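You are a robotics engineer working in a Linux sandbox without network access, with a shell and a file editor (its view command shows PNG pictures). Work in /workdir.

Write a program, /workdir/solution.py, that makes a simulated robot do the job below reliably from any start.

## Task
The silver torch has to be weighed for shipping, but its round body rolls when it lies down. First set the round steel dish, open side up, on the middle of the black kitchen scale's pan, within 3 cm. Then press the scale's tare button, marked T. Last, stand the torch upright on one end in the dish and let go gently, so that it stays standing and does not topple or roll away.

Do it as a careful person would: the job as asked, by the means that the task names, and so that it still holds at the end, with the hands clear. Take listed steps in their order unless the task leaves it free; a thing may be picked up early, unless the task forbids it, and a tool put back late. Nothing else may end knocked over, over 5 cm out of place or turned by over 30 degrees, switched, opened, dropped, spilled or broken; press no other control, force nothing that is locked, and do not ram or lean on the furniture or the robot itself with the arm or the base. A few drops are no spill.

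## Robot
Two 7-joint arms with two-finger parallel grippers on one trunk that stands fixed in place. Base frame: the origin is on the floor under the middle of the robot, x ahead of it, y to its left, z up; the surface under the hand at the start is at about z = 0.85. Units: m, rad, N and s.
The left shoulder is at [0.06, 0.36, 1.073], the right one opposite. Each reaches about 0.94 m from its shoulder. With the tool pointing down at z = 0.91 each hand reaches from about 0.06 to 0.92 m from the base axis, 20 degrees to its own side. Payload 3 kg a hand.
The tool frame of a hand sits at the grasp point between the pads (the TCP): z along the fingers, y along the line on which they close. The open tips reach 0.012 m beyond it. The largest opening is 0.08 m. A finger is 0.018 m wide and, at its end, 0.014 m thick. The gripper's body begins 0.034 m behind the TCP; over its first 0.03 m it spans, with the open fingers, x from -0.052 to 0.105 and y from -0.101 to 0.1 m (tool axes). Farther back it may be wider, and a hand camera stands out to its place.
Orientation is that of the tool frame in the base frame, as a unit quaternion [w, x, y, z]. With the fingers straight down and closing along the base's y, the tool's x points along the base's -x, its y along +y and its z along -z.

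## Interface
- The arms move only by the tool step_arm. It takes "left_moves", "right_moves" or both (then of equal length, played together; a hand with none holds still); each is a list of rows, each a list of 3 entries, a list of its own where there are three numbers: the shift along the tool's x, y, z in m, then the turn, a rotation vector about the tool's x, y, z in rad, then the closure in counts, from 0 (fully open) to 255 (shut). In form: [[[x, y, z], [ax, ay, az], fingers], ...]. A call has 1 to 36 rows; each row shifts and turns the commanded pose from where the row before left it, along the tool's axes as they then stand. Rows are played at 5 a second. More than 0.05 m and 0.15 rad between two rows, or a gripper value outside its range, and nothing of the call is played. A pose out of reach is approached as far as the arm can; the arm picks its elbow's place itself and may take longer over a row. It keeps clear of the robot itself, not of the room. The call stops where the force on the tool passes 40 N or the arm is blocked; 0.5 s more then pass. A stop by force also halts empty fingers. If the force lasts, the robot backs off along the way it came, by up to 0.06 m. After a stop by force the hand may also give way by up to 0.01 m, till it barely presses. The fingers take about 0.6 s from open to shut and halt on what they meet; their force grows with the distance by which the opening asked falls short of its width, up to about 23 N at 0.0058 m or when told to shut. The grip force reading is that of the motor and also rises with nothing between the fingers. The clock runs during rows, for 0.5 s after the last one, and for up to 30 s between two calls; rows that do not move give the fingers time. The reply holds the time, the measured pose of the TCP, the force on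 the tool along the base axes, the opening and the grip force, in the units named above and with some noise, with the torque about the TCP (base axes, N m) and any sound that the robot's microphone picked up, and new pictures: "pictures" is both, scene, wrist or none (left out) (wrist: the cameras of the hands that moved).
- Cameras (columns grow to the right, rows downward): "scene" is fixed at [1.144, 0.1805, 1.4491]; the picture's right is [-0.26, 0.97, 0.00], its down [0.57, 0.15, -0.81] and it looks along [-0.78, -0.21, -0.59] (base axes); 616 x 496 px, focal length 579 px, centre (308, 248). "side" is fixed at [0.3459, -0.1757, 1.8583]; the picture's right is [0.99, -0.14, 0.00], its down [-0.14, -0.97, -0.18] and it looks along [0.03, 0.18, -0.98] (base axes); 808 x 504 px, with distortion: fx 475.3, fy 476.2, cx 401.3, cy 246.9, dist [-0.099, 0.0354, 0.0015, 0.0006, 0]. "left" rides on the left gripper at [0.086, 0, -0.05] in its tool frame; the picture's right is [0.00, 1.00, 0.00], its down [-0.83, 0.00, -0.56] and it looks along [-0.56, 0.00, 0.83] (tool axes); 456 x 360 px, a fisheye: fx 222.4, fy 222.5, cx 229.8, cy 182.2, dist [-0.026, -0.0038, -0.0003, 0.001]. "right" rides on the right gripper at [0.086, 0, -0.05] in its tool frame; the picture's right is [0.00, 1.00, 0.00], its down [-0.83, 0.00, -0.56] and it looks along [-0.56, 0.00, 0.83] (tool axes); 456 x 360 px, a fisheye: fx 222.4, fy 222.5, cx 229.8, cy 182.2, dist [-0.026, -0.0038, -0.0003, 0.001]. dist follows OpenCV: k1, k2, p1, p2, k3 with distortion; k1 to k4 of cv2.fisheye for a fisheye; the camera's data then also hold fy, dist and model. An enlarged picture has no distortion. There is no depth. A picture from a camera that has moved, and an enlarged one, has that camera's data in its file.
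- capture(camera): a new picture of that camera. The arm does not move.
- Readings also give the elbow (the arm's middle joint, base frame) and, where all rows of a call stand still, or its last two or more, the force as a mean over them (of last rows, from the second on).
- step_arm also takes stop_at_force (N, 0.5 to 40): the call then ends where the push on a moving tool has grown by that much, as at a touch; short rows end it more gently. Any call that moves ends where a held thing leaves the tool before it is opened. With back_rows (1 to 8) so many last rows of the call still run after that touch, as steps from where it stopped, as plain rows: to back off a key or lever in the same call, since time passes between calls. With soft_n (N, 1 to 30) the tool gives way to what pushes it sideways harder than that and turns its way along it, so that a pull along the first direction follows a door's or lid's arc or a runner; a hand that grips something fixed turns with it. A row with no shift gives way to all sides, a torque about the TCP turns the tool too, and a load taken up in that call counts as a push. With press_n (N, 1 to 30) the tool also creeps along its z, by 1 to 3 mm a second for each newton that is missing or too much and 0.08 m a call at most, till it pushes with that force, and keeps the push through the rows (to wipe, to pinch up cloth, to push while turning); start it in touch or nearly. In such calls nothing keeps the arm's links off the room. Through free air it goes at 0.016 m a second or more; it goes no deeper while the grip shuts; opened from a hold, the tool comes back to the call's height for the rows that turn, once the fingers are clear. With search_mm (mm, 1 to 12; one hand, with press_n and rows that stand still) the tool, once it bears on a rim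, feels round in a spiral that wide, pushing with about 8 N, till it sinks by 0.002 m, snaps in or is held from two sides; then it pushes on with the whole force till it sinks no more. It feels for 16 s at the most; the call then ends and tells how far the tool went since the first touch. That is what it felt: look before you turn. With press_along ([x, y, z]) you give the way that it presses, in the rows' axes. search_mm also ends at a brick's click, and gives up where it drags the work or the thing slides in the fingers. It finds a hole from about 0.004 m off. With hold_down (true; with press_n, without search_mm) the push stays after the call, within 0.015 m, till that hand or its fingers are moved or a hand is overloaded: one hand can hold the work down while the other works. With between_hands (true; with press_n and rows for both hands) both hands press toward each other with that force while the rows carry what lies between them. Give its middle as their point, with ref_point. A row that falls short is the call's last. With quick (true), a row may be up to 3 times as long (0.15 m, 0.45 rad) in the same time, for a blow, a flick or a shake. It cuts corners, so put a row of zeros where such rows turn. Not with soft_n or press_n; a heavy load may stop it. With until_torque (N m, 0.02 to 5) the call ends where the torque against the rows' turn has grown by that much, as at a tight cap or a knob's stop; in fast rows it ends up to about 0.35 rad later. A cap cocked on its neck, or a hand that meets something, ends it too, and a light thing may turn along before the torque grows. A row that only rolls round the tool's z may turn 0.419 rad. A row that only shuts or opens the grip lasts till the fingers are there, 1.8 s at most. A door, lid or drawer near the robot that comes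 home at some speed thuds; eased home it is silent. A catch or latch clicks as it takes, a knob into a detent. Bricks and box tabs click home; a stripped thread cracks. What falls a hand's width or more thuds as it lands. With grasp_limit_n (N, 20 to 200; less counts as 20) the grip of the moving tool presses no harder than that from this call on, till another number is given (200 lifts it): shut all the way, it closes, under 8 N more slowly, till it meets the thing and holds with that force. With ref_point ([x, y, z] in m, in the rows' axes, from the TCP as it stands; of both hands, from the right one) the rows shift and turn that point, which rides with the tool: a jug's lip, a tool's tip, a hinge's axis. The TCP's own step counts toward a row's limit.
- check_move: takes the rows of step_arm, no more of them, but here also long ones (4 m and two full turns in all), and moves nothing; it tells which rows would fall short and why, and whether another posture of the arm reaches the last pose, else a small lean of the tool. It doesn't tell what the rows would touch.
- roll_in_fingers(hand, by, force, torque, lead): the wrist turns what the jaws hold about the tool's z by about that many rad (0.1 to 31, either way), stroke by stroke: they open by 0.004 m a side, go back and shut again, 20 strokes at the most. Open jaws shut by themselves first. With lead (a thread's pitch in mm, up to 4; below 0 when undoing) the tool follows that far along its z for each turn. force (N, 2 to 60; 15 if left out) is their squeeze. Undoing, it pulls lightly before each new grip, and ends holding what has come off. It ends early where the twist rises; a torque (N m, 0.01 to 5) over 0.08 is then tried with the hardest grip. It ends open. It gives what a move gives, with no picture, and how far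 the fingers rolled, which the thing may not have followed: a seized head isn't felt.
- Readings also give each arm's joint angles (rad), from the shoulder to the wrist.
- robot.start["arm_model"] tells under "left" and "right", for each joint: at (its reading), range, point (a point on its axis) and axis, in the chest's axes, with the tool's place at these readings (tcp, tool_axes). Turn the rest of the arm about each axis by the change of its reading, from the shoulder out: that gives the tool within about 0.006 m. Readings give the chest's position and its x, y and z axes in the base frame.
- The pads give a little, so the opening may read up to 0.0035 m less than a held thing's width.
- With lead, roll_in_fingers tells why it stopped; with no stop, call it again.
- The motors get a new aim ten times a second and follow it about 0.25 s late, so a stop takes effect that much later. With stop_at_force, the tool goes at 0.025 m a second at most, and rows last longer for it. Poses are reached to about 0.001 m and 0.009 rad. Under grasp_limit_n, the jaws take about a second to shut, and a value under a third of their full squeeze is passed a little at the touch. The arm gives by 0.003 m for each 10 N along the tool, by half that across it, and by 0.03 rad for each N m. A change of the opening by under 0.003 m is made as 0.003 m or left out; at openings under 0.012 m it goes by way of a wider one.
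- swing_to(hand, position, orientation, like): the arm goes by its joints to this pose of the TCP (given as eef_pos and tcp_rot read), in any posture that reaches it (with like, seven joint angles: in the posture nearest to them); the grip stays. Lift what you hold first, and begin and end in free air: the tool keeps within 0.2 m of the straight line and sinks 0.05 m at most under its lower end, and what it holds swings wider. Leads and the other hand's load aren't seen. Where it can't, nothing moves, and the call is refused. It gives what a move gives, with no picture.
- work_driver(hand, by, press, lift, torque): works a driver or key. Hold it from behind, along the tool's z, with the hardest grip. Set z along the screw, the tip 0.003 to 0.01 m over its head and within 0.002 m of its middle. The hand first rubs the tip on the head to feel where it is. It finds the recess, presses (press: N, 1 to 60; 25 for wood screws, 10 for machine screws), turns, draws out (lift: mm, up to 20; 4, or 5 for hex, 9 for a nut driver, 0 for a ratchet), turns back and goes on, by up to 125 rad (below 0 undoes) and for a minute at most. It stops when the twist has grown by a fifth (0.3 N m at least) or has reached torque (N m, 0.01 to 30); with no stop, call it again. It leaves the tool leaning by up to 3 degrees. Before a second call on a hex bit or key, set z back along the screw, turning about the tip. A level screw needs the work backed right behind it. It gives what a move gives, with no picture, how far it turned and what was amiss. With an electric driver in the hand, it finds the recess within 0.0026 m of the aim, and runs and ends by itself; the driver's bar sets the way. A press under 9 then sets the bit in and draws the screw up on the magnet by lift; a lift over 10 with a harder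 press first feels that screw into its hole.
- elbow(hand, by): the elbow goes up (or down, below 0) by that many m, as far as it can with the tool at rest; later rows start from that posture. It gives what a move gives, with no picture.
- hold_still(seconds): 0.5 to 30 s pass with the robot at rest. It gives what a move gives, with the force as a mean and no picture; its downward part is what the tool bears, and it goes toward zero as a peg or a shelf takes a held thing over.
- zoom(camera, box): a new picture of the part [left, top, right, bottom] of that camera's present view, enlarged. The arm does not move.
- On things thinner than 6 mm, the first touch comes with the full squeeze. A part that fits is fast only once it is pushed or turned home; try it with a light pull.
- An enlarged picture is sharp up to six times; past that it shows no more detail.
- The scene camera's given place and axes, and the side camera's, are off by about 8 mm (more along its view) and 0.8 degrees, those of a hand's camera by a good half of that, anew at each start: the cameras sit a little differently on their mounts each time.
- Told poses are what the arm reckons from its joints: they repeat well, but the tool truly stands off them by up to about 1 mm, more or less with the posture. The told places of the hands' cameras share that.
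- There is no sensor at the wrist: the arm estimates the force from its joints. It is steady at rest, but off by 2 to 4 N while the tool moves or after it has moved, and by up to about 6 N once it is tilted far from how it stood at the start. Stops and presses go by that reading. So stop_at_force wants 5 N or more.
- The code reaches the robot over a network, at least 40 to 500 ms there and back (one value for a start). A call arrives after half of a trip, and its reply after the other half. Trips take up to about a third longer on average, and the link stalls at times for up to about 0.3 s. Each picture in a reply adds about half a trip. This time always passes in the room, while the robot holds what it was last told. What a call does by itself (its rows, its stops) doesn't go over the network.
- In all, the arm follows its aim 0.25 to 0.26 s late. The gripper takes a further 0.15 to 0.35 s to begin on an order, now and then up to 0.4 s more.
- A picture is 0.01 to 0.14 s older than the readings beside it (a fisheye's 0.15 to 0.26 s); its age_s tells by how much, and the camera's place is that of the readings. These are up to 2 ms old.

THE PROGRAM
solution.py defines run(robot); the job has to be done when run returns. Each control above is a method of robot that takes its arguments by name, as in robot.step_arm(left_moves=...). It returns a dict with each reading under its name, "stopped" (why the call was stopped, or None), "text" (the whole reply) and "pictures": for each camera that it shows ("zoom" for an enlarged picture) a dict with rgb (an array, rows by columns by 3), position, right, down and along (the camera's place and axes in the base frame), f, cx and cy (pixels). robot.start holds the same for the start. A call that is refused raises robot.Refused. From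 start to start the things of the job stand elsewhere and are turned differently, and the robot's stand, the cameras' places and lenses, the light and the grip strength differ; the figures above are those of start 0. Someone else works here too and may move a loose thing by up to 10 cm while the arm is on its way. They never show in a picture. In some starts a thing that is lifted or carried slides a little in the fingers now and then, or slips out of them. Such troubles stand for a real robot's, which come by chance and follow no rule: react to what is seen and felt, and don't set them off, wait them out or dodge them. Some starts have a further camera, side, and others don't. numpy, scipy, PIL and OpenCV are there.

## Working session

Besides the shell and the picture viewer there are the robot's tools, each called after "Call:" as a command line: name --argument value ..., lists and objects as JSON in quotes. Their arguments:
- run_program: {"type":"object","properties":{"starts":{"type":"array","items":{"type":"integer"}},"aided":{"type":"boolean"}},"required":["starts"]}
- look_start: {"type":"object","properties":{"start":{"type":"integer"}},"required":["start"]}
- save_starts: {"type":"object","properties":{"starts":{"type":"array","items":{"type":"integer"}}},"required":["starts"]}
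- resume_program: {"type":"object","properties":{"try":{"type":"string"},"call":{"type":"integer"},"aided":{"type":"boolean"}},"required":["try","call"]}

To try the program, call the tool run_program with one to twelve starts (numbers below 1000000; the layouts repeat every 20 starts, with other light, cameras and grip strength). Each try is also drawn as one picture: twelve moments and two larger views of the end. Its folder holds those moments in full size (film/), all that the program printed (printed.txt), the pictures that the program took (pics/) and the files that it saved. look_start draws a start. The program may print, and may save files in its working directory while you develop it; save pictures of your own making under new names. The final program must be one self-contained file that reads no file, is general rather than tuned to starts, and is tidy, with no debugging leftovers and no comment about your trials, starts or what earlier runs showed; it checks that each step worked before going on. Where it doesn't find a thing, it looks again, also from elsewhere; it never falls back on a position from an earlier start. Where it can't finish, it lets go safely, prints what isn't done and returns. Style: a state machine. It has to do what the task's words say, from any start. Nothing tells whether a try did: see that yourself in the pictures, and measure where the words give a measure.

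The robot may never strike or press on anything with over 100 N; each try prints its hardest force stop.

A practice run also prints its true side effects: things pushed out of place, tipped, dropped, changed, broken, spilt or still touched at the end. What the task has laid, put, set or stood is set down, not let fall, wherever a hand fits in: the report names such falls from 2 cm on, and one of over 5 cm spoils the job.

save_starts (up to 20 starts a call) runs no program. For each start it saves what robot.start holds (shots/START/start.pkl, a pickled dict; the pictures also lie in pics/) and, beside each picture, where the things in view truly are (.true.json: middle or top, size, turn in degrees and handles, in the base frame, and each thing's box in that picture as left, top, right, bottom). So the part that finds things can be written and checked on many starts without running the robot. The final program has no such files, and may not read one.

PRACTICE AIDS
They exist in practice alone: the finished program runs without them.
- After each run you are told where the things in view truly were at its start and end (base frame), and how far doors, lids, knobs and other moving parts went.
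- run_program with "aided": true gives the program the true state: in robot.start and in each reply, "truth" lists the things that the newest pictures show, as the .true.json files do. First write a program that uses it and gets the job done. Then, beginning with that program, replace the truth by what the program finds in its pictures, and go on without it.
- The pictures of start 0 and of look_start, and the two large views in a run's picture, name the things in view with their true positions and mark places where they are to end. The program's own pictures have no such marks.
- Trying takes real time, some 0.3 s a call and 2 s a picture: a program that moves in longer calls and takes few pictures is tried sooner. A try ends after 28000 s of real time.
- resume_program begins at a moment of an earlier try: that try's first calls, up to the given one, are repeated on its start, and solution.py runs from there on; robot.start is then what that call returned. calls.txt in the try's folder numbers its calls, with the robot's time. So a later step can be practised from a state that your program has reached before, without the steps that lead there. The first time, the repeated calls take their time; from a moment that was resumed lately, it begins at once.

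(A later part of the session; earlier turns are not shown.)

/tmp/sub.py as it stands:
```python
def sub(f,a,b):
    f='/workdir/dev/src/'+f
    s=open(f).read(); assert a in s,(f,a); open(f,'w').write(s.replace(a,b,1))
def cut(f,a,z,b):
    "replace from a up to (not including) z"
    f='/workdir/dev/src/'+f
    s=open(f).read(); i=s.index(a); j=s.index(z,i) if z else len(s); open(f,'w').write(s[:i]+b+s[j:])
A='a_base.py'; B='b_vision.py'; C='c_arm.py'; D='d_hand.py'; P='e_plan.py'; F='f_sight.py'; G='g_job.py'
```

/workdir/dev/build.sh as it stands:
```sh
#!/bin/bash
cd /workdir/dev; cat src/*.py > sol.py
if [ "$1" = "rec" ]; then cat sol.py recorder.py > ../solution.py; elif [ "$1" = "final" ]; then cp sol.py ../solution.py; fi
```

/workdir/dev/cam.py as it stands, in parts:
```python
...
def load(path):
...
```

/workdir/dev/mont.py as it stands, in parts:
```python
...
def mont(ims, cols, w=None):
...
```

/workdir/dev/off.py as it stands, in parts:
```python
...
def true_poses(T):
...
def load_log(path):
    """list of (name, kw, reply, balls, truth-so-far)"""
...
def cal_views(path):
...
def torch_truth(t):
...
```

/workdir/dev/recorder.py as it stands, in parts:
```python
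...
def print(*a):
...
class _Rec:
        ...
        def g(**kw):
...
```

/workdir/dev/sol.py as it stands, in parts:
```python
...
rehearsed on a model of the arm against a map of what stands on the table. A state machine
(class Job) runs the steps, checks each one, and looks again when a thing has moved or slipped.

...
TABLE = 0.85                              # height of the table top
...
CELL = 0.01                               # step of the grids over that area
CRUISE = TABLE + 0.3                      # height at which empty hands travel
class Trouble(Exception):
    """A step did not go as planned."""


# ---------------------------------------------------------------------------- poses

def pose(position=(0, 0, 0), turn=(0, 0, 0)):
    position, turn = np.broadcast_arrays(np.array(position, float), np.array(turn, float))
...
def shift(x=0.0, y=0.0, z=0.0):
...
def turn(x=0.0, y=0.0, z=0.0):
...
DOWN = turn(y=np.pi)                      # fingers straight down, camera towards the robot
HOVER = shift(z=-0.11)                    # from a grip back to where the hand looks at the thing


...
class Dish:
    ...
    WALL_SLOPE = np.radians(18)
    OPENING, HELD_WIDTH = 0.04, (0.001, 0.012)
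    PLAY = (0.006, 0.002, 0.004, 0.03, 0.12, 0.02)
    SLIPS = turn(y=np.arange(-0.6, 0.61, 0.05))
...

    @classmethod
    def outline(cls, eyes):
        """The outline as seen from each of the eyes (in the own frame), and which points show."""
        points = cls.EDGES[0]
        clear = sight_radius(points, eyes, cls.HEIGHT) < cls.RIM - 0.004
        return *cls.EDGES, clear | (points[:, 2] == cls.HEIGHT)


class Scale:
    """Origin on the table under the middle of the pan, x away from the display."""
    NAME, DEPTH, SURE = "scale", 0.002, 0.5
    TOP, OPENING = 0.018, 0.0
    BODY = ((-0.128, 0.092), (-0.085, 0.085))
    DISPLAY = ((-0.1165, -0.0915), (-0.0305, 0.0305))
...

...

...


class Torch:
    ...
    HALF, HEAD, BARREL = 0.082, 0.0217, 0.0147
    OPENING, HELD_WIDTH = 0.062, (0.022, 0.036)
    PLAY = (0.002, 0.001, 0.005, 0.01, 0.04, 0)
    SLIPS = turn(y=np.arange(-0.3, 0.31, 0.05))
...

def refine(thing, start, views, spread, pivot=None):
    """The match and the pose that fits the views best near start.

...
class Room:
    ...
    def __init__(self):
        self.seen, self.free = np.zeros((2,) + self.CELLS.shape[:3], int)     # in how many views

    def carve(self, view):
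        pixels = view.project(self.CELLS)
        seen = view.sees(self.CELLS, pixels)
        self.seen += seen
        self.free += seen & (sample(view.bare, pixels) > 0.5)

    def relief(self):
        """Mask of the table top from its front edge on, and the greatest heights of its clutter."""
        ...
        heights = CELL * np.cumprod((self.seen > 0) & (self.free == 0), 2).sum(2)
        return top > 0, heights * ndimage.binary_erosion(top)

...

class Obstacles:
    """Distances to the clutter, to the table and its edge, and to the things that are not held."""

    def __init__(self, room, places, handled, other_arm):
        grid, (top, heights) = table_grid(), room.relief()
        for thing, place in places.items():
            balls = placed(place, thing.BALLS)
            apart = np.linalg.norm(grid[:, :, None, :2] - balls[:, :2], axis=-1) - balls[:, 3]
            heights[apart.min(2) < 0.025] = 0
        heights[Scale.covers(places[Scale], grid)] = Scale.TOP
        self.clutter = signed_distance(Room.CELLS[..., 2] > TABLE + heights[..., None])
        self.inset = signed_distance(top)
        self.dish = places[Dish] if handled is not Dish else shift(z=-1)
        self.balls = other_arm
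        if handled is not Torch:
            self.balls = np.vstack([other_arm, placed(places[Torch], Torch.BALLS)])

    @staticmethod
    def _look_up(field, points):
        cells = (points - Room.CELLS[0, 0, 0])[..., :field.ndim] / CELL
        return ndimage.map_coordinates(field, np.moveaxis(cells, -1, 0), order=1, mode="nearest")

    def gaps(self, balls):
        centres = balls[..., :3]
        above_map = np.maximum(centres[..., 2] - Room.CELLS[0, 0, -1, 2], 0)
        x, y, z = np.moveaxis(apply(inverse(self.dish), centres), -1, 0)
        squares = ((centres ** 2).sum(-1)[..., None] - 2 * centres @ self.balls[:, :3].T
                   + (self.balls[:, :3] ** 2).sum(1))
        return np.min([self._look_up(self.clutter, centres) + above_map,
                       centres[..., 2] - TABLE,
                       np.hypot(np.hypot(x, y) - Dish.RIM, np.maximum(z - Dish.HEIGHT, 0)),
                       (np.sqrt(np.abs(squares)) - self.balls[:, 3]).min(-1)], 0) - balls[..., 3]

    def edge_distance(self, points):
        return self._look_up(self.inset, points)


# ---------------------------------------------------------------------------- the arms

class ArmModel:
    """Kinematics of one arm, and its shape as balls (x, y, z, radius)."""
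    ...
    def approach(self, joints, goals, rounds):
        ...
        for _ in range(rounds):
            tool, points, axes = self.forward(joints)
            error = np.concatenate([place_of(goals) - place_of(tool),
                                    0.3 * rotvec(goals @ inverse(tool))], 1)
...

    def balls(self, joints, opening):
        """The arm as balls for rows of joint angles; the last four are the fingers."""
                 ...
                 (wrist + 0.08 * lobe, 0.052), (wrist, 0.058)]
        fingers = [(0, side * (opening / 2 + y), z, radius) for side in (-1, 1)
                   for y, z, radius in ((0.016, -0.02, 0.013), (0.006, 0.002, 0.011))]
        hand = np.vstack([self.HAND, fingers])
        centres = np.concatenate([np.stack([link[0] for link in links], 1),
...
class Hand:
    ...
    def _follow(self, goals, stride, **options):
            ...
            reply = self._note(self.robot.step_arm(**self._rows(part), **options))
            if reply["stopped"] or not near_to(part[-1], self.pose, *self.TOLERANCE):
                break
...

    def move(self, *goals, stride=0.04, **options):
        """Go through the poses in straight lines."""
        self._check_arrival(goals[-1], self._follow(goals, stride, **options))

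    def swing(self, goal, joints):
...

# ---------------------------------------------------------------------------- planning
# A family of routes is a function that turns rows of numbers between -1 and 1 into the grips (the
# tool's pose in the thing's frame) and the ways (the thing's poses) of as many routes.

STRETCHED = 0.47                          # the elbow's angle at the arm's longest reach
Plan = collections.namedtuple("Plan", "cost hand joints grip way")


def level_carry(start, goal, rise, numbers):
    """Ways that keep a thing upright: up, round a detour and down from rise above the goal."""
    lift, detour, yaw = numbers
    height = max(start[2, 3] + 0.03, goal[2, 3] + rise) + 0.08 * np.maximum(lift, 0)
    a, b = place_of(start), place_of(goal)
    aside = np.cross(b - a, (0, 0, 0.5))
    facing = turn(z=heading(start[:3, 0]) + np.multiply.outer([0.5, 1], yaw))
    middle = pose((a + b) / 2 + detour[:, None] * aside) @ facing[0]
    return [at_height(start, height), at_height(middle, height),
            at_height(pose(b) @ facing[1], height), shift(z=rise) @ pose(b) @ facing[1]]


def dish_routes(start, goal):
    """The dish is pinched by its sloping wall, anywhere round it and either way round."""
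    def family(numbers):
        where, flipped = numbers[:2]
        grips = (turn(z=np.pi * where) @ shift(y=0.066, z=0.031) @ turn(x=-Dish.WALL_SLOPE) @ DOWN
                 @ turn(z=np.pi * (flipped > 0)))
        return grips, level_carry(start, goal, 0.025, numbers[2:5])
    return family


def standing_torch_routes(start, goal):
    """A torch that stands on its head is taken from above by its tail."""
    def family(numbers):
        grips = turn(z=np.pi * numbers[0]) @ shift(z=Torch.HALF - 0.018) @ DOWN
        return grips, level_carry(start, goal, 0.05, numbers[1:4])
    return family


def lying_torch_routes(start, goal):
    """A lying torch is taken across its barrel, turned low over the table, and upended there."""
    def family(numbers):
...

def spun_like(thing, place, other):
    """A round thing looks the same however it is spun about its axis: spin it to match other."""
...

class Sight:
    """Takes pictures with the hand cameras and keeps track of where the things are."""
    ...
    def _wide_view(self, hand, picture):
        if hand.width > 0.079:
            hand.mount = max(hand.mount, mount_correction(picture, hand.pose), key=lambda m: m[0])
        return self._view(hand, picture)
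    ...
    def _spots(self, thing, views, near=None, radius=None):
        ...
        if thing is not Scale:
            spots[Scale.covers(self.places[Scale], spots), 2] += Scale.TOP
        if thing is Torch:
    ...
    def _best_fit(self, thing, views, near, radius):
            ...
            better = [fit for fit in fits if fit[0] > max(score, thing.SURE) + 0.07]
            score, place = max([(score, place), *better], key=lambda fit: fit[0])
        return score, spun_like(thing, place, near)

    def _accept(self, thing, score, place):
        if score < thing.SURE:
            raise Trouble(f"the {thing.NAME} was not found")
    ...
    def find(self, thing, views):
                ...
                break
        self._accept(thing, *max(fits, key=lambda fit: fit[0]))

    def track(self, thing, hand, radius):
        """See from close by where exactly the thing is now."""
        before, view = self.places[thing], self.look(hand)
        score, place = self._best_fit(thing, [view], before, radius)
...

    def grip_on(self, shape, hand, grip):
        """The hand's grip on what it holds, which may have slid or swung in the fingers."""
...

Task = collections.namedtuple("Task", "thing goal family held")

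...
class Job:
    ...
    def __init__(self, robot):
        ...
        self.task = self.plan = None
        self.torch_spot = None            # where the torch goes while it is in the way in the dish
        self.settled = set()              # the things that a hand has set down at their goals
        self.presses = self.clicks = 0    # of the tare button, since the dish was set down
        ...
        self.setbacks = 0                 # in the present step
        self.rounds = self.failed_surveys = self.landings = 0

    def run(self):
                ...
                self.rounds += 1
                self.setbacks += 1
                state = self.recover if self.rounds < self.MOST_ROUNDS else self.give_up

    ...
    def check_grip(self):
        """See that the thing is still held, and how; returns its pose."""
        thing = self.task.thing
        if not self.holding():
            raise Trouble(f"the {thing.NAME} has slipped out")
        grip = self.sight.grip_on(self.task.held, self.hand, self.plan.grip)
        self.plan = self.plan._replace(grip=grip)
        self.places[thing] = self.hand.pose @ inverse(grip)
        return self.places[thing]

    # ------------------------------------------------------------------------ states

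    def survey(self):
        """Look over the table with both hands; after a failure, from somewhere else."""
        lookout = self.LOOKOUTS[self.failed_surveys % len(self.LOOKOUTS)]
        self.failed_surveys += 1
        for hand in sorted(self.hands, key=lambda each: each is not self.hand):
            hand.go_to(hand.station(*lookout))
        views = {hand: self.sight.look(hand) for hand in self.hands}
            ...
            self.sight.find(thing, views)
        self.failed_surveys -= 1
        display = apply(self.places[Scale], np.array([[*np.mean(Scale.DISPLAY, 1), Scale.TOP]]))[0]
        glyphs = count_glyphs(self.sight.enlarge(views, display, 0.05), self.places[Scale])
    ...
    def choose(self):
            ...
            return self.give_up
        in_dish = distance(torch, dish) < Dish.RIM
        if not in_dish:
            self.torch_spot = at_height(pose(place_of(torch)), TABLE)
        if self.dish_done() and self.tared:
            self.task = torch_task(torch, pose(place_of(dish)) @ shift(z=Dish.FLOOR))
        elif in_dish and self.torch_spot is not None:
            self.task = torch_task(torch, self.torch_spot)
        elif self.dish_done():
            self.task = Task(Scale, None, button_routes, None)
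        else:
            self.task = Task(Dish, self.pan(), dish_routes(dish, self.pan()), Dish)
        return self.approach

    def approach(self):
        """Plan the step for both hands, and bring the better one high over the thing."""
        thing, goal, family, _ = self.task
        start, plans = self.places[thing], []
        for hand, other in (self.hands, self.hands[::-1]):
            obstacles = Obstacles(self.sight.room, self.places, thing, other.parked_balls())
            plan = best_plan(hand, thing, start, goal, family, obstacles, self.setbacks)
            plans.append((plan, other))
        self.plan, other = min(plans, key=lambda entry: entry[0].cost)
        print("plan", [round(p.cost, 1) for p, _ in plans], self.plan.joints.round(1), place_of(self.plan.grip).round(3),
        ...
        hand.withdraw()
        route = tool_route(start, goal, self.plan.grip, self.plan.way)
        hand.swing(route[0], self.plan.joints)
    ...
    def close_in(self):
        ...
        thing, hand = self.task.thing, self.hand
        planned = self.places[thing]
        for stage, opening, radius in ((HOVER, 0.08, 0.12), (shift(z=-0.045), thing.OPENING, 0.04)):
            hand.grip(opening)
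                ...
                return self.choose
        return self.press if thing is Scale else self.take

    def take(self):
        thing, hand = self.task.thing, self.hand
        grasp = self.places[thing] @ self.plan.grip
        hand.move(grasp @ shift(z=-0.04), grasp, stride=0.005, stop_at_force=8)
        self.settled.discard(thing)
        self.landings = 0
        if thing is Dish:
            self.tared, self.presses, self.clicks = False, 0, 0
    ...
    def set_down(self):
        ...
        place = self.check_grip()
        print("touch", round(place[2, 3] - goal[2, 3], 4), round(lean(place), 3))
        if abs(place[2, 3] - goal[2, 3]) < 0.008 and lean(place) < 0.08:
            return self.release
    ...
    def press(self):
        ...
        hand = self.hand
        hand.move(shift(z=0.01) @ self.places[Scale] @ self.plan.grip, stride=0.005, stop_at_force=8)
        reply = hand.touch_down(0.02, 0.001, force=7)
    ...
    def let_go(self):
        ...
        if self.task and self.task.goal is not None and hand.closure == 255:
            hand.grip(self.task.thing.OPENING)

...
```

```bash
cd /workdir/dev; cp -r src /tmp/src_bak_014; cat /tmp/rp.py; cat > /tmp/e1.py <<'E'
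from sub import *
sub(A,'''    """A step did not go as planned."""
''','''    """A step did not go as planned."""


class Slip(Trouble):
    """The load has left the fingers."""
''')
sub(A,'''    OPENING, HELD_WIDTH = 0.04, (0.001, 0.012)
''','''    HELD_WIDTH = (0.001, 0.012)
''')
sub(A,'''    TOP, OPENING = 0.018, 0.0
''','''    TOP = 0.018
''')
sub(A,'''    OPENING, HELD_WIDTH = 0.062, (0.022, 0.036)
''','''    HELD_WIDTH = (0.022, 0.036)
''')
cut(A,'''    @classmethod
    def covers(cls, place, points):''','''    @classmethod
    def outline(cls, eyes):
        return *cls.EDGES, True


class Torch''','''    @classmethod
    def gap(cls, place, points):
        """How far points lie outside the scale's body."""
        low, high = np.transpose([*cls.BODY, (-1, cls.TOP)])
        local = apply(inverse(place), points)
        beyond = np.maximum(low - local, local - high)
        return np.linalg.norm(np.maximum(beyond, 0), axis=-1) + np.minimum(beyond.max(-1), 0)

''')
sub(F,"spots[Scale.covers(self.places[Scale], spots), 2] += Scale.TOP","spots[Scale.gap(self.places[Scale], spots) < 0, 2] += Scale.TOP")
# room
sub(B,'''     # in how many views

''','''     # in how many views
        self.known = np.zeros(self.CELLS.shape[:2], bool)     # where the things of the job stood

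    def exempt(self, balls):
        """What has been seen at these balls is a thing of the job, and no clutter."""
        apart = np.linalg.norm(table_grid()[:, :, None, :2] - balls[:, :2], axis=-1) - balls[:, 3]
        self.known |= apart.min(2) < 0.025

''')
sub(B,"heights * ndimage.binary_erosion(top)","heights * (ndimage.binary_erosion(top) & ~self.known)")
cut(B,"class Obstacles:",None,'''class Obstacles:
    """Distances to the clutter, to the table and its edge, and to the things that are not held."""

    def __init__(self, room, places, handled, other_arm=np.zeros((0, 4))):
        grid, (top, heights) = table_grid(), room.relief()
        self.clutter = signed_distance(Room.CELLS[..., 2] > TABLE + heights[..., None])
        self.scale = places[Scale]
        self.dish = places[Dish] if handled is not Dish else shift(z=-1)
        self.balls = other_arm
        if handled is not Torch:
            self.balls = np.vstack([other_arm, placed(places[Torch], Torch.BALLS)])
        self.inset = signed_distance(top)
        self.openness = np.minimum(self.inset, self._distances(grid))

    @staticmethod
    def _look_up(field, points):
        cells = (points - Room.CELLS[0, 0, 0])[..., :field.ndim] / CELL
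        return ndimage.map_coordinates(field, np.moveaxis(cells, -1, 0), order=1, mode="nearest")

    def _distances(self, points):
        above_map = np.maximum(points[..., 2] - Room.CELLS[0, 0, -1, 2], 0)
        x, y, z = np.moveaxis(apply(inverse(self.dish), points), -1, 0)
        squares = ((points ** 2).sum(-1)[..., None] - 2 * points @ self.balls[:, :3].T
                   + (self.balls[:, :3] ** 2).sum(1))
        return np.min([self._look_up(self.clutter, points) + above_map,
                       Scale.gap(self.scale, points),
                       np.hypot(np.hypot(x, y) - Dish.RIM, np.maximum(z - Dish.HEIGHT, 0)),
                       (np.sqrt(np.abs(squares)) - self.balls[:, 3]).min(-1, initial=1)], 0)

    def gaps(self, balls):
        return np.minimum(self._distances(balls[..., :3]), balls[..., 2] - TABLE) - balls[..., 3]

    def margins(self, points):
        """For a thing that falls at these points: how far it is to the edge, and to anything."""
        return np.stack([self._look_up(field, points) for field in (self.inset, self.openness)], -1)

    def open_spot(self, near):
        """A place on the table with room all round it, in easy reach and not far from a pose."""
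        grid = table_grid()
        merit = (np.minimum(self.openness, 0.14)
                 - 0.1 * np.linalg.norm(grid - place_of(near), axis=-1)
                 - np.maximum(np.linalg.norm(grid[..., :2], axis=-1) - 0.55, 0))
        return pose(grid.reshape(-1, 3)[merit.argmax()])
''')
# arm
cut(C,"    def balls(self, joints, opening):",'''        tool, points, axes = self.forward(joints)
        shoulder''','''    @classmethod
    def hand_balls(cls, opening):
        """The hand with its fingers, in the tool frame."""
        fingers = [(0, side * (opening / 2 + y), z, radius) for side in (-1, 1)
                   for y, z, radius in ((0.016, -0.02, 0.013), (0.006, 0.002, 0.011))]
        return np.vstack([cls.HAND, fingers])

    def balls(self, joints, opening):
        """The whole arm, for rows of joint angles."""
''')
cut(C,'''        fingers = [(0, side * (opening / 2 + y), z, radius) for side in (-1, 1)
                   for y, z, radius in ((0.016, -0.02, 0.013), (0.006, 0.002, 0.011))]
        hand = np.vstack''',None,'''        arm = np.stack([np.c_[centres, np.full(len(centres), radius)] for centres, radius in links], 1)
        return np.hstack([arm, placed(tool, self.hand_balls(opening))])
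''')
# hand
sub(D,'''            if reply["stopped"] or not near_to(part[-1]''','''            if "left the tool" in (reply["stopped"] or ""):
                raise Slip("the load has slipped out of the fingers")
            if reply["stopped"] or not near_to(part[-1]''')
sub(D,'''    def move(self, *goals, stride=0.04, **options):
        """Go through the poses in straight lines."""
        self._check_arrival(goals[-1], self._follow(goals, stride, **options))
''','''    def move(self, *goals, stride=0.04):
        """Go through the poses in straight lines."""
        self._check_arrival(goals[-1], self._follow(goals, stride))

    def ease_to(self, goal):
        """Go slowly down among the things; a touch just short of the goal counts as arrival."""
        reply = self._follow([goal @ CLOSE, goal], 0.005, stop_at_force=8)
        if reply["stopped"] and near_to(goal, self.pose, 0.005, 0.05):
            self.move(self.pose @ shift(z=-0.001))
        else:
            self._check_arrival(goal, reply)
''')
sub(A,'''HOVER = shift(z=-0.11)                    # from a grip back to where the hand looks at the thing
''','''HOVER, CLOSE = shift(z=-0.11), shift(z=-0.045)    # from a grip back to where the hand looks at it
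''')
open('/workdir/dev/src/'+P,'w').write('''

# ---------------------------------------------------------------------------- planning
# A task takes a thing from start to goal. Its opening is that of the fingers round the thing, and
# held is the outline by which the grip is checked. Its family is a function that turns rows of
# numbers between -1 and 1 into the grips (the tool's pose in the thing's frame) and the ways (the
# thing's poses) of as many routes.

Task = collections.namedtuple("Task", "thing start goal opening held family")
Plan = collections.namedtuple("Plan", "cost hand joints grip way")

STRETCHED = 0.47                          # the elbow's angle at the arm's longest reach
ACROSS = turn(y=-np.pi / 2) @ turn(x=np.pi)       # down on a lying torch, camera towards its tail
UPENDING_GRIP = shift(x=-0.001, z=0.015) @ ACROSS @ turn(y=-0.14)
WIDE, NARROW = 0.062, 0.042               # openings for the torch


def level_carry(start, goal, rise, numbers):
    """Ways that do not tilt a thing: up, round a detour and down from rise above the goal."""
    lift, detour, yaw = numbers
    height = max(start[2, 3] + 0.03, goal[2, 3] + rise) + 0.08 * np.maximum(lift, 0)
    a, b = place_of(start), place_of(goal)
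    halfway, turned = turn(z=np.multiply.outer([0.5, 1], yaw)) @ pose(turn=rotvec(goal))
    middle = pose((a + b) / 2 + detour[:, None] * np.cross(b - a, (0, 0, 0.5))) @ halfway
    way = [at_height(step, height) for step in (start, middle, pose(b) @ turned)]
    return way + [shift(z=rise) @ pose(b) @ turned]


def dish_task(start, pan):
    """The dish is pinched by its sloping wall, anywhere round it and either way round."""
    goal = spun_like(Dish, pan, start)

    def family(numbers):
        where, flipped = numbers[:2]
        grips = (turn(z=np.pi * where) @ shift(y=0.066, z=0.031) @ turn(x=-Dish.WALL_SLOPE) @ DOWN
                 @ turn(z=np.pi * (flipped > 0)))
        return grips, level_carry(start, goal, 0.025, numbers[2:5])
    return Task(Dish, start, goal, 0.04, Dish, family)


def button_task(scale):
    """The button is pressed straight down with shut fingers, and the hand turned any way."""
    def family(numbers):
        return shift(*Scale.BUTTON) @ turn(z=np.pi * numbers[0]) @ shift(z=0.012) @ DOWN, []
    return Task(Scale, scale, None, 0.0, None, family)


def standing_task(start, spot):
    """A torch that stands on its head is taken from above by its tail."""
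    goal = spun_like(Torch, spot @ Torch.STANDING, start)

    def family(numbers):
        grips = turn(z=np.pi * numbers[0]) @ shift(z=Torch.HALF - 0.018) @ DOWN
        return grips, level_carry(start, goal, 0.05, numbers[1:4])
    return Task(Torch, start, goal, WIDE, Torch, family)


def upending_task(start, spot):
    """A lying torch is taken across its barrel, turned low over the table, and upended there."""
    goal = spot @ Torch.STANDING

    def family(numbers):
        lift, bearing, radius, facing, way_round = numbers[:5]
        height = start[2, 3] + 0.04 + 0.08 * np.maximum(lift, 0)
        bearing = heading(-place_of(goal)) + 1.2 * bearing
        stage = pose(place_of(goal)) @ turn(z=bearing) @ shift(x=0.23 + 0.06 * radius)
        a, b = place_of(start), place_of(stage)
        tail, facing = heading(start[:3, 2]), 2.0 * facing
        swivel = (facing - tail) % (2 * np.pi) - 2 * np.pi * (way_round > 0)
        way = [at_height(start, height)]
        way += [at_height(pose(a + min(1.5 * share, 1) * (b - a)), height)
                @ turn(z=tail + share * swivel) @ turn(y=np.pi / 2) for share in (1 / 3, 2 / 3, 1)]
        above = shift(z=0.05) @ pose(place_of(goal)) @ turn(z=facing)
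        upright = np.maximum(height + 0.09, above[:, 2, 3])
        way += [at_height(pose(b) @ turn(z=facing), upright), above]
        return np.tile(UPENDING_GRIP, (len(lift), 1, 1)), way
    return Task(Torch, start, goal, WIDE, HeldTorch, family)


def freeing_task(start, spot):
    """A torch that lies hemmed in is taken wherever the hand fits, and laid down in the open."""
    goal = spot @ turn(z=heading(start[:3, 2])) @ Torch.LYING

    def family(numbers):
        along, flipped, pitch, roll = numbers[:4]
        along = (1 + along) * np.where(flipped > 0, 0.015, 0.035) - 0.01
        grips = (shift(z=along) @ turn(z=0.35 * roll) @ ACROSS @ turn(z=np.pi * (flipped > 0))
                 @ turn(y=0.2 + 0.3 * pitch) @ shift(z=-0.004))
        return grips, level_carry(start, goal, 0.02, numbers[4:7])
    return Task(Torch, start, goal, NARROW, None, family)


def excess(values, limit):
    """Cost of falling below a limit: 0 above it, 1 at zero, growing on below."""
    return (np.maximum(limit - values, 0) / limit) ** 2


def tool_route(task, grips, way):
    """The tool's poses: down to the thing, along its way to the goal, and away again."""
    taken = task.start @ grips
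    route = [at_height(taken @ HOVER, CRUISE), taken @ HOVER, taken]
    if way:
        left = at_height(way[-1], task.goal[2, 3]) @ grips
        route += [*(step @ grips for step in way), left, left @ HOVER]
        route.append(at_height(route[-1], CRUISE))
    return route


def rehearse(hand, task, grips, way, posture, obstacles):
    """Play routes on the arm's model; returns their costs and the postures that they begin in."""
    model, route = hand.model, tool_route(task, grips, way)
    seeds = np.tile(model.zero, (len(grips), 1))
    seeds[:, [0, 2, 6]] += np.column_stack([posture[0], -posture[0], 3 * posture[1]])
    first = joints = model.approach(np.clip(seeds, model.low, model.high), route[0], 16)[0]

    def crowding(balls, sharpness=2):
        gaps = obstacles.gaps(balls)
        return (excess(gaps, 0.025) + sharpness * np.minimum(excess(gaps, 0.005), 9)).sum(1)

    cost = 0.3 * np.abs(first - hand.joints).sum(1)
    cost += sum(crowding(model.balls(step, 0.08)) for step in np.linspace(hand.joints, first, 5)[1:])
    for leg, (a, b) in enumerate(itertools.pairwise(route)):
        carrying = 2 <= leg < len(route) - 3
        for tool in between(a, b, 5):
            before, (joints, error) = joints, model.approach(joints, tool, 3)
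            change = np.abs(joints - before)
            margins = np.minimum(joints - model.low, model.high - joints)
            cost += (1000 * np.maximum(error - 0.003, 0) + 0.2 * change.sum(1)
                     + (change.max(1) / 0.6) ** 4 + 3 * excess(margins, 0.2).sum(1)
                     + 2 * excess(joints[:, 3] - STRETCHED, 0.5)
                     + crowding(model.balls(joints, 0.02 if carrying else task.opening)))
            if carrying:
                held = tool @ inverse(grips)
                cost += (crowding(placed(held, task.thing.BALLS), 0) + 3 * (held[:, 2, 3] - TABLE)
                         + excess(obstacles.margins(place_of(held)), 0.12) @ (1, 0.5))
    return cost, first


def best_plan(hand, task, obstacles, setbacks):
    """The cheapest route of a task: found by trying many, and then varying the best ones.

    With each setback the choice is swayed further by chance, so that a bad route is not repeated.
    """
    random = np.random.default_rng(setbacks)
    numbers = random.uniform(-1, 1, (9, 800))
    sway = min(setbacks, 4) * hand.model.sign * random.normal(size=len(numbers))
    for spread in (0.25, 0.15, 0.07, 0):
        grips, way = task.family(numbers[2:])
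        cost, joints = rehearse(hand, task, grips, way, numbers[:2], obstacles)
        cost += sway @ numbers
        order = np.argsort(cost)
        varied = np.tile(numbers[:, order[:12]], 12)
        varied[:, 12:] += spread * random.normal(size=varied[:, 12:].shape)
        numbers = np.clip(varied, -1, 1)
    best = order[0]
    return Plan(cost[best], hand, joints[best], grips[best], [step[best] for step in way])
''')
# sight
sub(F,'''        self._accept(thing, *max(fits, key=lambda fit: fit[0]))
''','''        first_sight = thing not in self.places
        self._accept(thing, fits)
        if first_sight:
            self.room.exempt(placed(self.places[thing], thing.BALLS))
''')
sub(F,'''    def _accept(self, thing, score, place):
''','''    def _accept(self, thing, fits):
        score, place = best_of(fits)
''')
cut(F,'''        before, view = self.places[thing], self.look(hand)''','''    def grip_on''','''        before = self.places[thing]

        def fits_in(view):
            fits = (self._best_fit(thing, [view], before, radius),
                    refine(thing, before, [view], self.FLAT))
            print("track", [round(f[0], 2) for f in fits], [place_of(f[1]).round(3) for f in fits])
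            return [(score + self.CERTAIN * near_to(place, before, 0.012, 0.1), place)
                    for score, place in fits]

        view = self.look(hand)
        fits = fits_in(view)
        if best_of(fits)[0] < thing.SURE + self.CERTAIN:
            fits += fits_in(self.enlarge({hand: view}, place_of(before), 0.09))
        self._accept(thing, fits)

''')
sub(F,"score, place = max([(score, place), *better], key=lambda fit: fit[0])","score, place = best_of([(score, place), *better])")
sub(F,"hand.mount = max(hand.mount, mount_correction(picture, hand.pose), key=lambda m: m[0])","hand.mount = best_of([hand.mount, mount_correction(picture, hand.pose)])")
sub(B,'''def refine(thing, start''','''def best_of(fits):
    """A fit is a pair of a match and a pose."""
    return max(fits, key=lambda fit: fit[0])


def refine(thing, start''')
# spun_like goes with the things
s=open('/workdir/dev/src/'+F).read(); i=s.index('def spun_like'); j=s.index('class Sight'); helpers=s[i:j]
sub(F,helpers,'')
s=open('/workdir/dev/src/'+A).read(); open('/workdir/dev/src/'+A,'w').write(s+'\n\n'+helpers.rstrip()+'\n')
# job
cut(G,'Task = collections','class Job','')
sub(G,'''        self.torch_spot = None            # where the torch goes while it is in the way in the dish
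''','''        self.lookouts = collections.deque(self.LOOKOUTS)
        self.blocked = False              # whether the last reach for a thing met something
''')
sub(G,"self.rounds = self.failed_surveys = self.landings = 0","self.rounds = self.landings = 0")
sub(G,'''                self.setbacks += 1
''','''                self.setbacks += not isinstance(trouble, Slip)
                if state in (self.survey, self.close_in):
                    self.lookouts.rotate(-1)
''')
sub(G,'''            raise Trouble(f"the {thing.NAME} has slipped out")
        grip = self.sight.grip_on(self.task.held, self.hand, self.plan.grip)
        self.plan = self.plan._replace(grip=grip)
        self.places[thing] = self.hand.pose @ inverse(grip)
''','''            raise Slip(f"the {thing.NAME} has slipped out of the fingers")
        if self.task.held:
            grip = self.sight.grip_on(self.task.held, self.hand, self.plan.grip)
            self.plan = self.plan._replace(grip=grip)
        self.places[thing] = self.hand.pose @ inverse(self.plan.grip)
''')
sub(G,'''        lookout = self.LOOKOUTS[self.failed_surveys % len(self.LOOKOUTS)]
        self.failed_surveys += 1
''','')
sub(G,"hand.station(*lookout)","hand.station(*self.lookouts[0])")
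sub(G,"        self.failed_surveys -= 1\n","")
sub(G,'''    # ------------------------------------------------------------------------ states
''','''    def torch_task(self, spot=None):
        """The next move of the torch: to stand it on a spot, or else to get it into the open."""
        torch, obstacles = self.places[Torch], Obstacles(self.sight.room, self.places, Torch)
        aside = obstacles.open_spot(torch)
        if lean(torch) < Torch.UPRIGHT:
            return standing_task(torch, aside if spot is None else spot)
        gaps = obstacles.gaps(placed(torch @ UPENDING_GRIP, ArmModel.hand_balls(WIDE)))
        print("gap", gaps.min().round(4), place_of(aside).round(2))
        if spot is None or self.blocked or gaps.min() < -0.002:
            return freeing_task(torch, aside)
        return upending_task(torch, spot)

    # ------------------------------------------------------------------------ states
''')
cut(G,"        in_dish = distance(torch, dish) < Dish.RIM","        return self.approach",'''        if self.dish_done() and self.tared:
            self.task = self.torch_task(pose(place_of(dish)) @ shift(z=Dish.FLOOR))
        elif distance(torch, dish) < Dish.RIM:
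            self.task = self.torch_task()
        elif self.dish_done():
            self.task = button_task(self.places[Scale])
        else:
            self.task = dish_task(dish, self.pan())
''')
sub(G,'''        thing, goal, family, _ = self.task
        start, plans = self.places[thing], []
''','''        thing, plans = self.task.thing, []
''')
sub(G,'''            plan = best_plan(hand, thing, start, goal, family, obstacles, self.setbacks)
            plans.append((plan, other))
''','''            plans.append((best_plan(hand, self.task, obstacles, self.setbacks), other))
''')
sub(G,"tool_route(start, goal, self.plan.grip, self.plan.way)","tool_route(self.task, self.plan.grip, self.plan.way)")
cut(G,"        planned = self.places[thing]\n","        return self.press if",'''        for stage, opening, radius, tolerance in ((HOVER, 0.08, 0.12, 0.02),
                                                  (CLOSE, self.task.opening, 0.04, 0.01)):
            before = self.places[thing]
            hand.grip(opening)
            hand.move(before @ self.plan.grip @ stage)
            self.sight.track(thing, hand, radius)
            if not near_to(before, self.places[thing], tolerance, 0.2):
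                print(f"The {thing.NAME} is not where it was seen before.")
                return self.choose
''')
sub(G,'''        grasp = self.places[thing] @ self.plan.grip
        hand.move(grasp @ shift(z=-0.04), grasp, stride=0.005, stop_at_force=8)
        self.settled.discard(thing)
        self.landings = 0
''','''        self.blocked = True
        hand.ease_to(self.places[thing] @ self.plan.grip)
        self.blocked, self.landings = False, 0
        self.settled.discard(thing)
''')
sub(G,'''        print("touch", round(place[2, 3] - goal[2, 3], 4), round(lean(place), 3))
        if abs(place[2, 3] - goal[2, 3]) < 0.008 and lean(place) < 0.08:''','''        print("touch", round(place[2, 3] - goal[2, 3], 4), round(lean(place) - lean(goal), 3))
        if abs(place[2, 3] - goal[2, 3]) < 0.008 and abs(lean(place) - lean(goal)) < 0.08:''')
sub(G,'''        thing = self.task.thing
        self.hand.grip(thing.OPENING)
        self.settled.add(thing)
''','''        self.hand.grip(self.task.opening)
        self.settled.add(self.task.thing)
''')
sub(G,"hand.move(shift(z=0.01) @ self.places[Scale] @ self.plan.grip, stride=0.005, stop_at_force=8)","hand.ease_to(shift(z=0.01) @ self.places[Scale] @ self.plan.grip)")
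sub(G,"hand.grip(self.task.thing.OPENING)","hand.grip(self.task.opening)")
E
PYTHONPATH=/tmp python /tmp/e1.py && ./build.sh && python -c "import sol" && grep -n "OPENING" sol.py
```

```text
"rebuild room and places from a log up to a call, with true places"
import sys; sys.path.insert(0,'/workdir/dev')
from off import *
import glob
def rebuild(name,upto):
    r=glob.glob('/workdir/runs/'+name)[0]; log=load_log(r); room=Room()
    for i,k,v,T in cal_views(r):
        if i<=upto and k!='zoom': room.carve(v)
    class R: start=log[0][2]
    hands=[Hand(R,s) for s in('left','right')]
    for n,kw,d,b,T in log[:upto+1]:
        for h in hands:
            if h.side+'_eef_pos' in d: h._note(d)
    return room,hands,true_poses(log[upto][4]),log
SET=0
def plans(room,hands,places,task):
    thing,goal,family,_=task; out=[]
    for hand, other in (hands, hands[::-1]):
        ob = Obstacles(room, places, thing, other.parked_balls())
        out.append(best_plan(hand, thing, places[thing], goal, family, ob, SET))
    return out
if __name__=='__main__':
    ims=[]
    for name,up in [x.split(':') for x in sys.argv[1:]]:
        room,hands,P,log=rebuild(name,int(up)); t=time.time()
        task=torch_task(P[Torch],pose(place_of(P[Dish]))@shift(z=Dish.FLOOR))
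        for p in plans(room,hands,P,task): print(name,up,round(p.cost,1),p.joints.round(1),[(*place_of(w).round(2).tolist(), round(np.degrees(heading(w[:3, 0] + w[:3, 2])))) for w in p.way[-3:]])
        print(time.time()-t, hands[1].model.low,hands[1].model.high)
        top,h=room.relief(); im=cv2.applyColorMap(np.uint8(np.clip(h*1600,0,255)),cv2.COLORMAP_JET); im[~top]=0
        ims.append(cv2.resize(im[::-1,::-1],None,fx=4,fy=4,interpolation=0))
    cv2.imwrite('/tmp/x.png',mont(ims,2))
```

```bash
cd /workdir/dev; cat > /tmp/mk.py <<'E'
"cache room, hands, places at each torch plan"
import sys; sys.path.insert(0,'/workdir/dev')
from off import *
import glob,re
out=[]
def tpose(t):
    if t['centre'][2]>0.93 and 80<t['tilt']<105: return shift(*t['centre'])
    if t['centre'][2]<0.875: return shift(*t['centre'][:2],TABLE)@turn(z=np.radians(t['yaw']+180))@Torch.LYING
    return torch_truth(t)
for r in sorted(glob.glob('/workdir/runs/01[014]*')):
    lines=open(r+'/detail.txt').read().split('\n'); log=load_log(r)
    ups=[int(re.match(r'\[(\d+)\]',l)[1]) for l in lines if ' plan ' in l and '[-0.001' in l][:7]
    room=Room(); vs=[(i,k,v) for i,k,v,T in cal_views(r) if k!='zoom']
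    first=int([re.match(r'\[(\d+)\]',l)[1] for l in lines if 'glyphs' in l][0])
    for th,p in true_poses(log[first][4]).items(): room.exempt(placed(p,th.BALLS))
    done=-1
    for up in ups:
        for i,k,v in vs:
            if done<i<=up and v.eye[2]>1.1 and k in('left','right'): room.carve(v)
        done=up
        P=true_poses(log[up][4]); P[Torch]=tpose(log[up][4]['torch'])
        st={}
        for n,kw,d,b,T in log[:up+1]: st.update({k:v for k,v in d.items() if k.startswith(('left_','right_'))})
        start={k:v for k,v in log[0][2].items() if k not in('pictures','truth')}
        out.append(('%s:%d'%(r[-7:],up),room.seen.copy(),room.free.copy(),room.known.copy(),start,st,{k.NAME:v for k,v in P.items()}))
pickle.dump(out,open('/tmp/S2.pkl','wb'))
E
python /tmp/mk.py; cat > /tmp/rp.py <<'E'
import sys; sys.path.insert(0,'/workdir/dev')
from off import *
def cases(want=None):
    for n,seen,free,known,start,st,P in pickle.load(open('/tmp/S2.pkl','rb')):
        if want and n not in want: continue
        room=Room(); room.seen,room.free,room.known=seen,free,known
        class R: pass
        R.start=start; hands=[Hand(R,s) for s in('left','right')]
        for h in hands: h._note(st)
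        yield n,room,hands,{k:P[k.NAME] for k in(Dish,Scale,Torch)}
def plans(room,hands,places,task,setbacks=0):
    return [best_plan(hand,task,Obstacles(room, places, task.thing, other.parked_balls()),setbacks) for hand, other in (hands, hands[::-1])]
if __name__=='__main__':
    for n,room,hands,P in cases():
        ob=Obstacles(room,P,Torch); g=ob.gaps(placed(P[Torch]@UPENDING_GRIP,ArmModel.hand_balls(WIDE))); s=ob.open_spot(P[Torch])
        print(n,'%.4f'%g.min(),g.argmin(),place_of(P[Torch]),place_of(s)[:2],ob.margins(place_of(s)[None]))
E
python /tmp/rp.py
```

```text
start44:70 0.0064 23 [ 0.483 -0.161  0.869] [ 0.49 -0.12] [[0.125 0.125]]
start47:155 0.0064 23 [ 0.342 -0.072  0.869] [ 0.39 -0.08] [[0.125 0.125]]
start48:78 0.0064 23 [0.464 0.007 0.869] [ 0.49 -0.08] [[0.125 0.125]]
start49:56 0.0064 23 [ 0.407 -0.14   0.869] [ 0.44 -0.14] [[0.125 0.125]]
start50:57 0.0064 23 [ 0.403 -0.147  0.869] [ 0.44 -0.1 ] [[0.125 0.121]]
start51:77 0.0018 0 [ 0.44  -0.209  0.869] [ 0.44 -0.13] [[0.125 0.125]]
start52:57 0.0064 23 [ 0.397 -0.237  0.869] [ 0.43 -0.14] [[0.115 0.115]]
start53:57 -0.0045 13 [ 0.469 -0.224  0.869] [ 0.44 -0.13] [[0.125 0.125]]
start53:90 0.0069 25 [0.643 0.069 0.915] [ 0.44 -0.06] [[0.125 0.125]]
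start53:118 0.0042 23 [0.636 0.068 0.916] [ 0.44 -0.06] [[0.125 0.125]]
start53:132 0.0042 23 [0.636 0.068 0.916] [ 0.44 -0.06] [[0.125 0.125]]
start53:141 0.0042 23 [0.636 0.068 0.916] [ 0.44 -0.06] [[0.125 0.125]]
start53:150 0.0042 23 [0.636 0.068 0.916] [ 0.44 -0.06] [[0.125 0.125]]
start53:172 0.0056 25 [0.627 0.069 0.918] [ 0.44 -0.06] [[0.125 0.125]]
start54:57 0.0064 23 [ 0.474 -0.276  0.869] [ 0.53 -0.15] [[0.135 0.115]]
start54:75 -0.0076 13 [ 0.536 -0.321  0.869] [ 0.53 -0.15] [[0.135 0.115]]
start55:85 0.0064 23 [ 0.418 -0.398  0.869] [ 0.44 -0.16] [[0.125 0.125]]
start55:111 0.0064 23 [ 0.431 -0.089  0.869] [ 0.44 -0.14] [[0.125 0.125]]
start56:56 0.0064 23 [ 0.379 -0.283  0.869] [ 0.38 -0.34] [[0.115 0.115]]
start57:56 0.0064 23 [ 0.341 -0.342  0.869] [ 0.39 -0.22] [[0.125 0.125]]
start57:75 0.0064 23 [ 0.341 -0.342  0.869] [ 0.39 -0.22] [[0.125 0.125]]
start57:94 0.0064 23 [ 0.341 -0.342  0.869] [ 0.39 -0.22] [[0.125 0.125]]
start58:56 0.0064 23 [ 0.44  -0.09   0.869] [ 0.44 -0.09] [[0.125 0.125]]
start59:55 -0.0053 10 [ 0.473 -0.37   0.869] [ 0.44 -0.17] [[0.125 0.125]]
start59:86 -0.0027 12 [ 0.466 -0.371  0.869] [ 0.44 -0.17] [[0.125 0.125]]
start61:56 -0.0140 14 [ 0.411 -0.248  0.869] [ 0.43 -0.15] [[0.115 0.115]]
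start65:55 0.0064 23 [ 0.401 -0.07   0.869] [ 0.44 -0.05] [[0.125 0.121]]
start53:59 -0.0045 13 [ 0.469 -0.224  0.869] [ 0.44 -0.23] [[0.125 0.119]]
start53:80 0.0064 23 [ 0.462 -0.315  0.869] [ 0.44 -0.23] [[0.125 0.121]]
start53:103 -0.0119 13 [ 0.486 -0.251  0.869] [ 0.44 -0.23] [[0.125 0.123]]
start53:127 -0.0081 13 [ 0.482 -0.248  0.869] [ 0.44 -0.23] [[0.125 0.123]]
start53:152 0.0064 23 [ 0.449 -0.259  0.869] [ 0.44 -0.23] [[0.125 0.123]]
start53:176 0.0064 23 [ 0.436 -0.262  0.869] [ 0.44 -0.23] [[0.125 0.123]]
start53:200 -0.0164 14 [ 0.511 -0.001  0.869] [ 0.44 -0.06] [[0.125 0.125]]
start57:87 0.0064 23 [ 0.341 -0.342  0.869] [ 0.39 -0.17] [[0.125 0.125]]
start59:57 -0.0053 10 [ 0.473 -0.37   0.869] [ 0.44 -0.17] [[0.125 0.125]]
start59:65 -0.0290 24 [ 0.502 -0.304  0.869] [ 0.44 -0.17] [[0.125 0.125]]
start66:58 0.0064 23 [ 0.48  -0.302  0.869] [ 0.49 -0.12] [[0.125 0.125]]
start66:81 0.0046 1 [ 0.475 -0.309  0.869] [ 0.49 -0.17] [[0.125 0.125]]
```

```bash
cd /workdir/dev; cat > /tmp/m5.py <<'E'
from rp import *
ims=[]
for n,room,hands,P in cases(sys.argv[1].split(',')):
    top,h=room.relief(); im=cv2.applyColorMap(np.uint8(np.clip(h*2000,0,255)),cv2.COLORMAP_JET); im[~top]=0
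    im=cv2.resize(im[:70,:90][::-1,::-1],None,fx=6,fy=6,interpolation=0)
    px=lambda p:(int((89.5-(p[1]+0.68)/0.01)*6),int((69.5-(p[0]-0.16)/0.01)*6))
    for b in placed(P[Torch],Torch.BALLS): cv2.circle(im,px(b),int(b[3]*600),(255,255,255))
    for b in placed(P[Torch]@UPENDING_GRIP,ArmModel.hand_balls(WIDE))[[0,12,14,16,23,25]]: cv2.circle(im,px(b),int(b[3]*600),(0,0,0))
    cv2.putText(im,n,(2,14),0,0.5,(255,255,255)); ims.append(im)
cv2.imwrite('/tmp/x.png',mont(ims,3))
E
PYTHONPATH=/tmp python /tmp/m5.py start61:56,start59:55,start59:65,start53:103,start53:200,start54:75
```

```text
Traceback (most recent call last):
  File "/tmp/m5.py", line 1, in <module>
    from rp import *
  File "/tmp/rp.py", line 2, in <module>
    from off import *
  File "/workdir/dev/off.py", line 2, in <module>
    from sol import *; from summ import truth; from mont import mont
    ^^^^^^^^^^^^^^^^^
  File "/workdir/dev/sol.py", line 12, in <module>
    import cv2
ModuleNotFoundError: No module named 'cv2'
```

View /tmp/x.png

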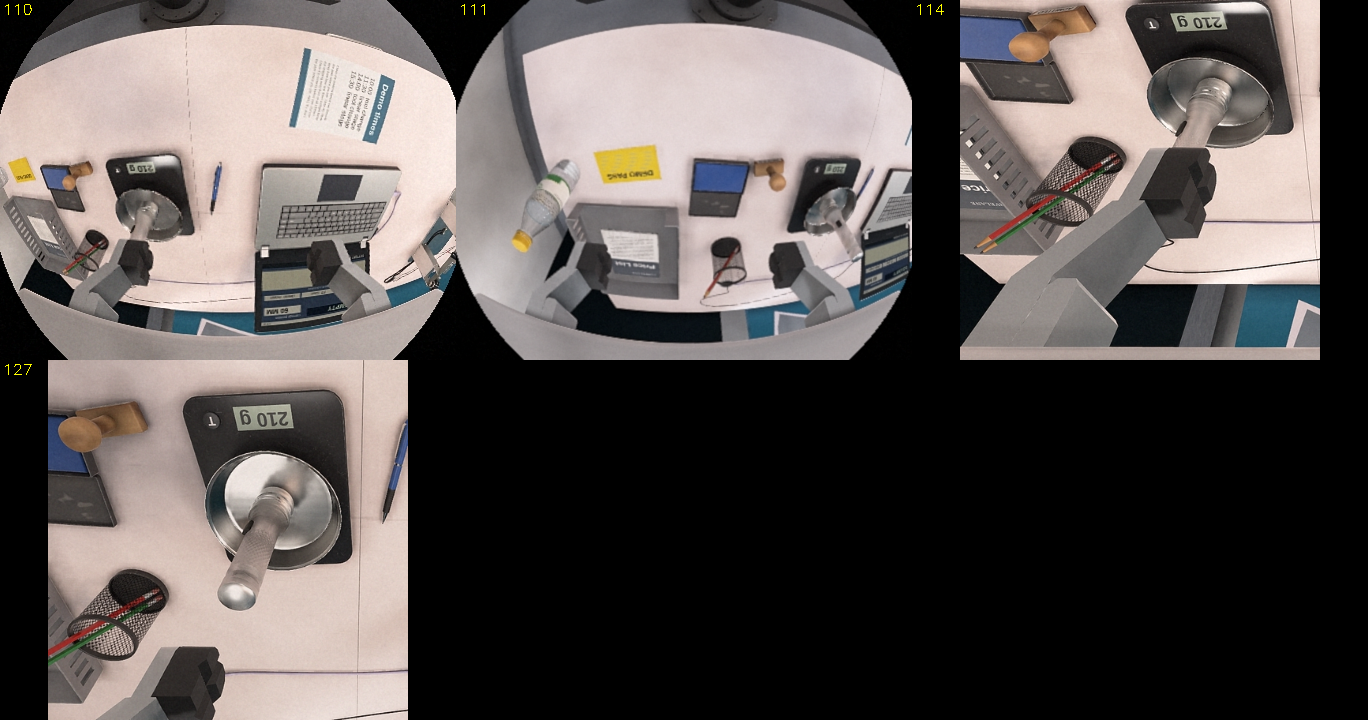

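```bash
cd /workdir/dev; python /tmp/m5.py start61:56,start59:55,start59:65,start53:103,start53:200,start54:75
```

```text
(no output)
```

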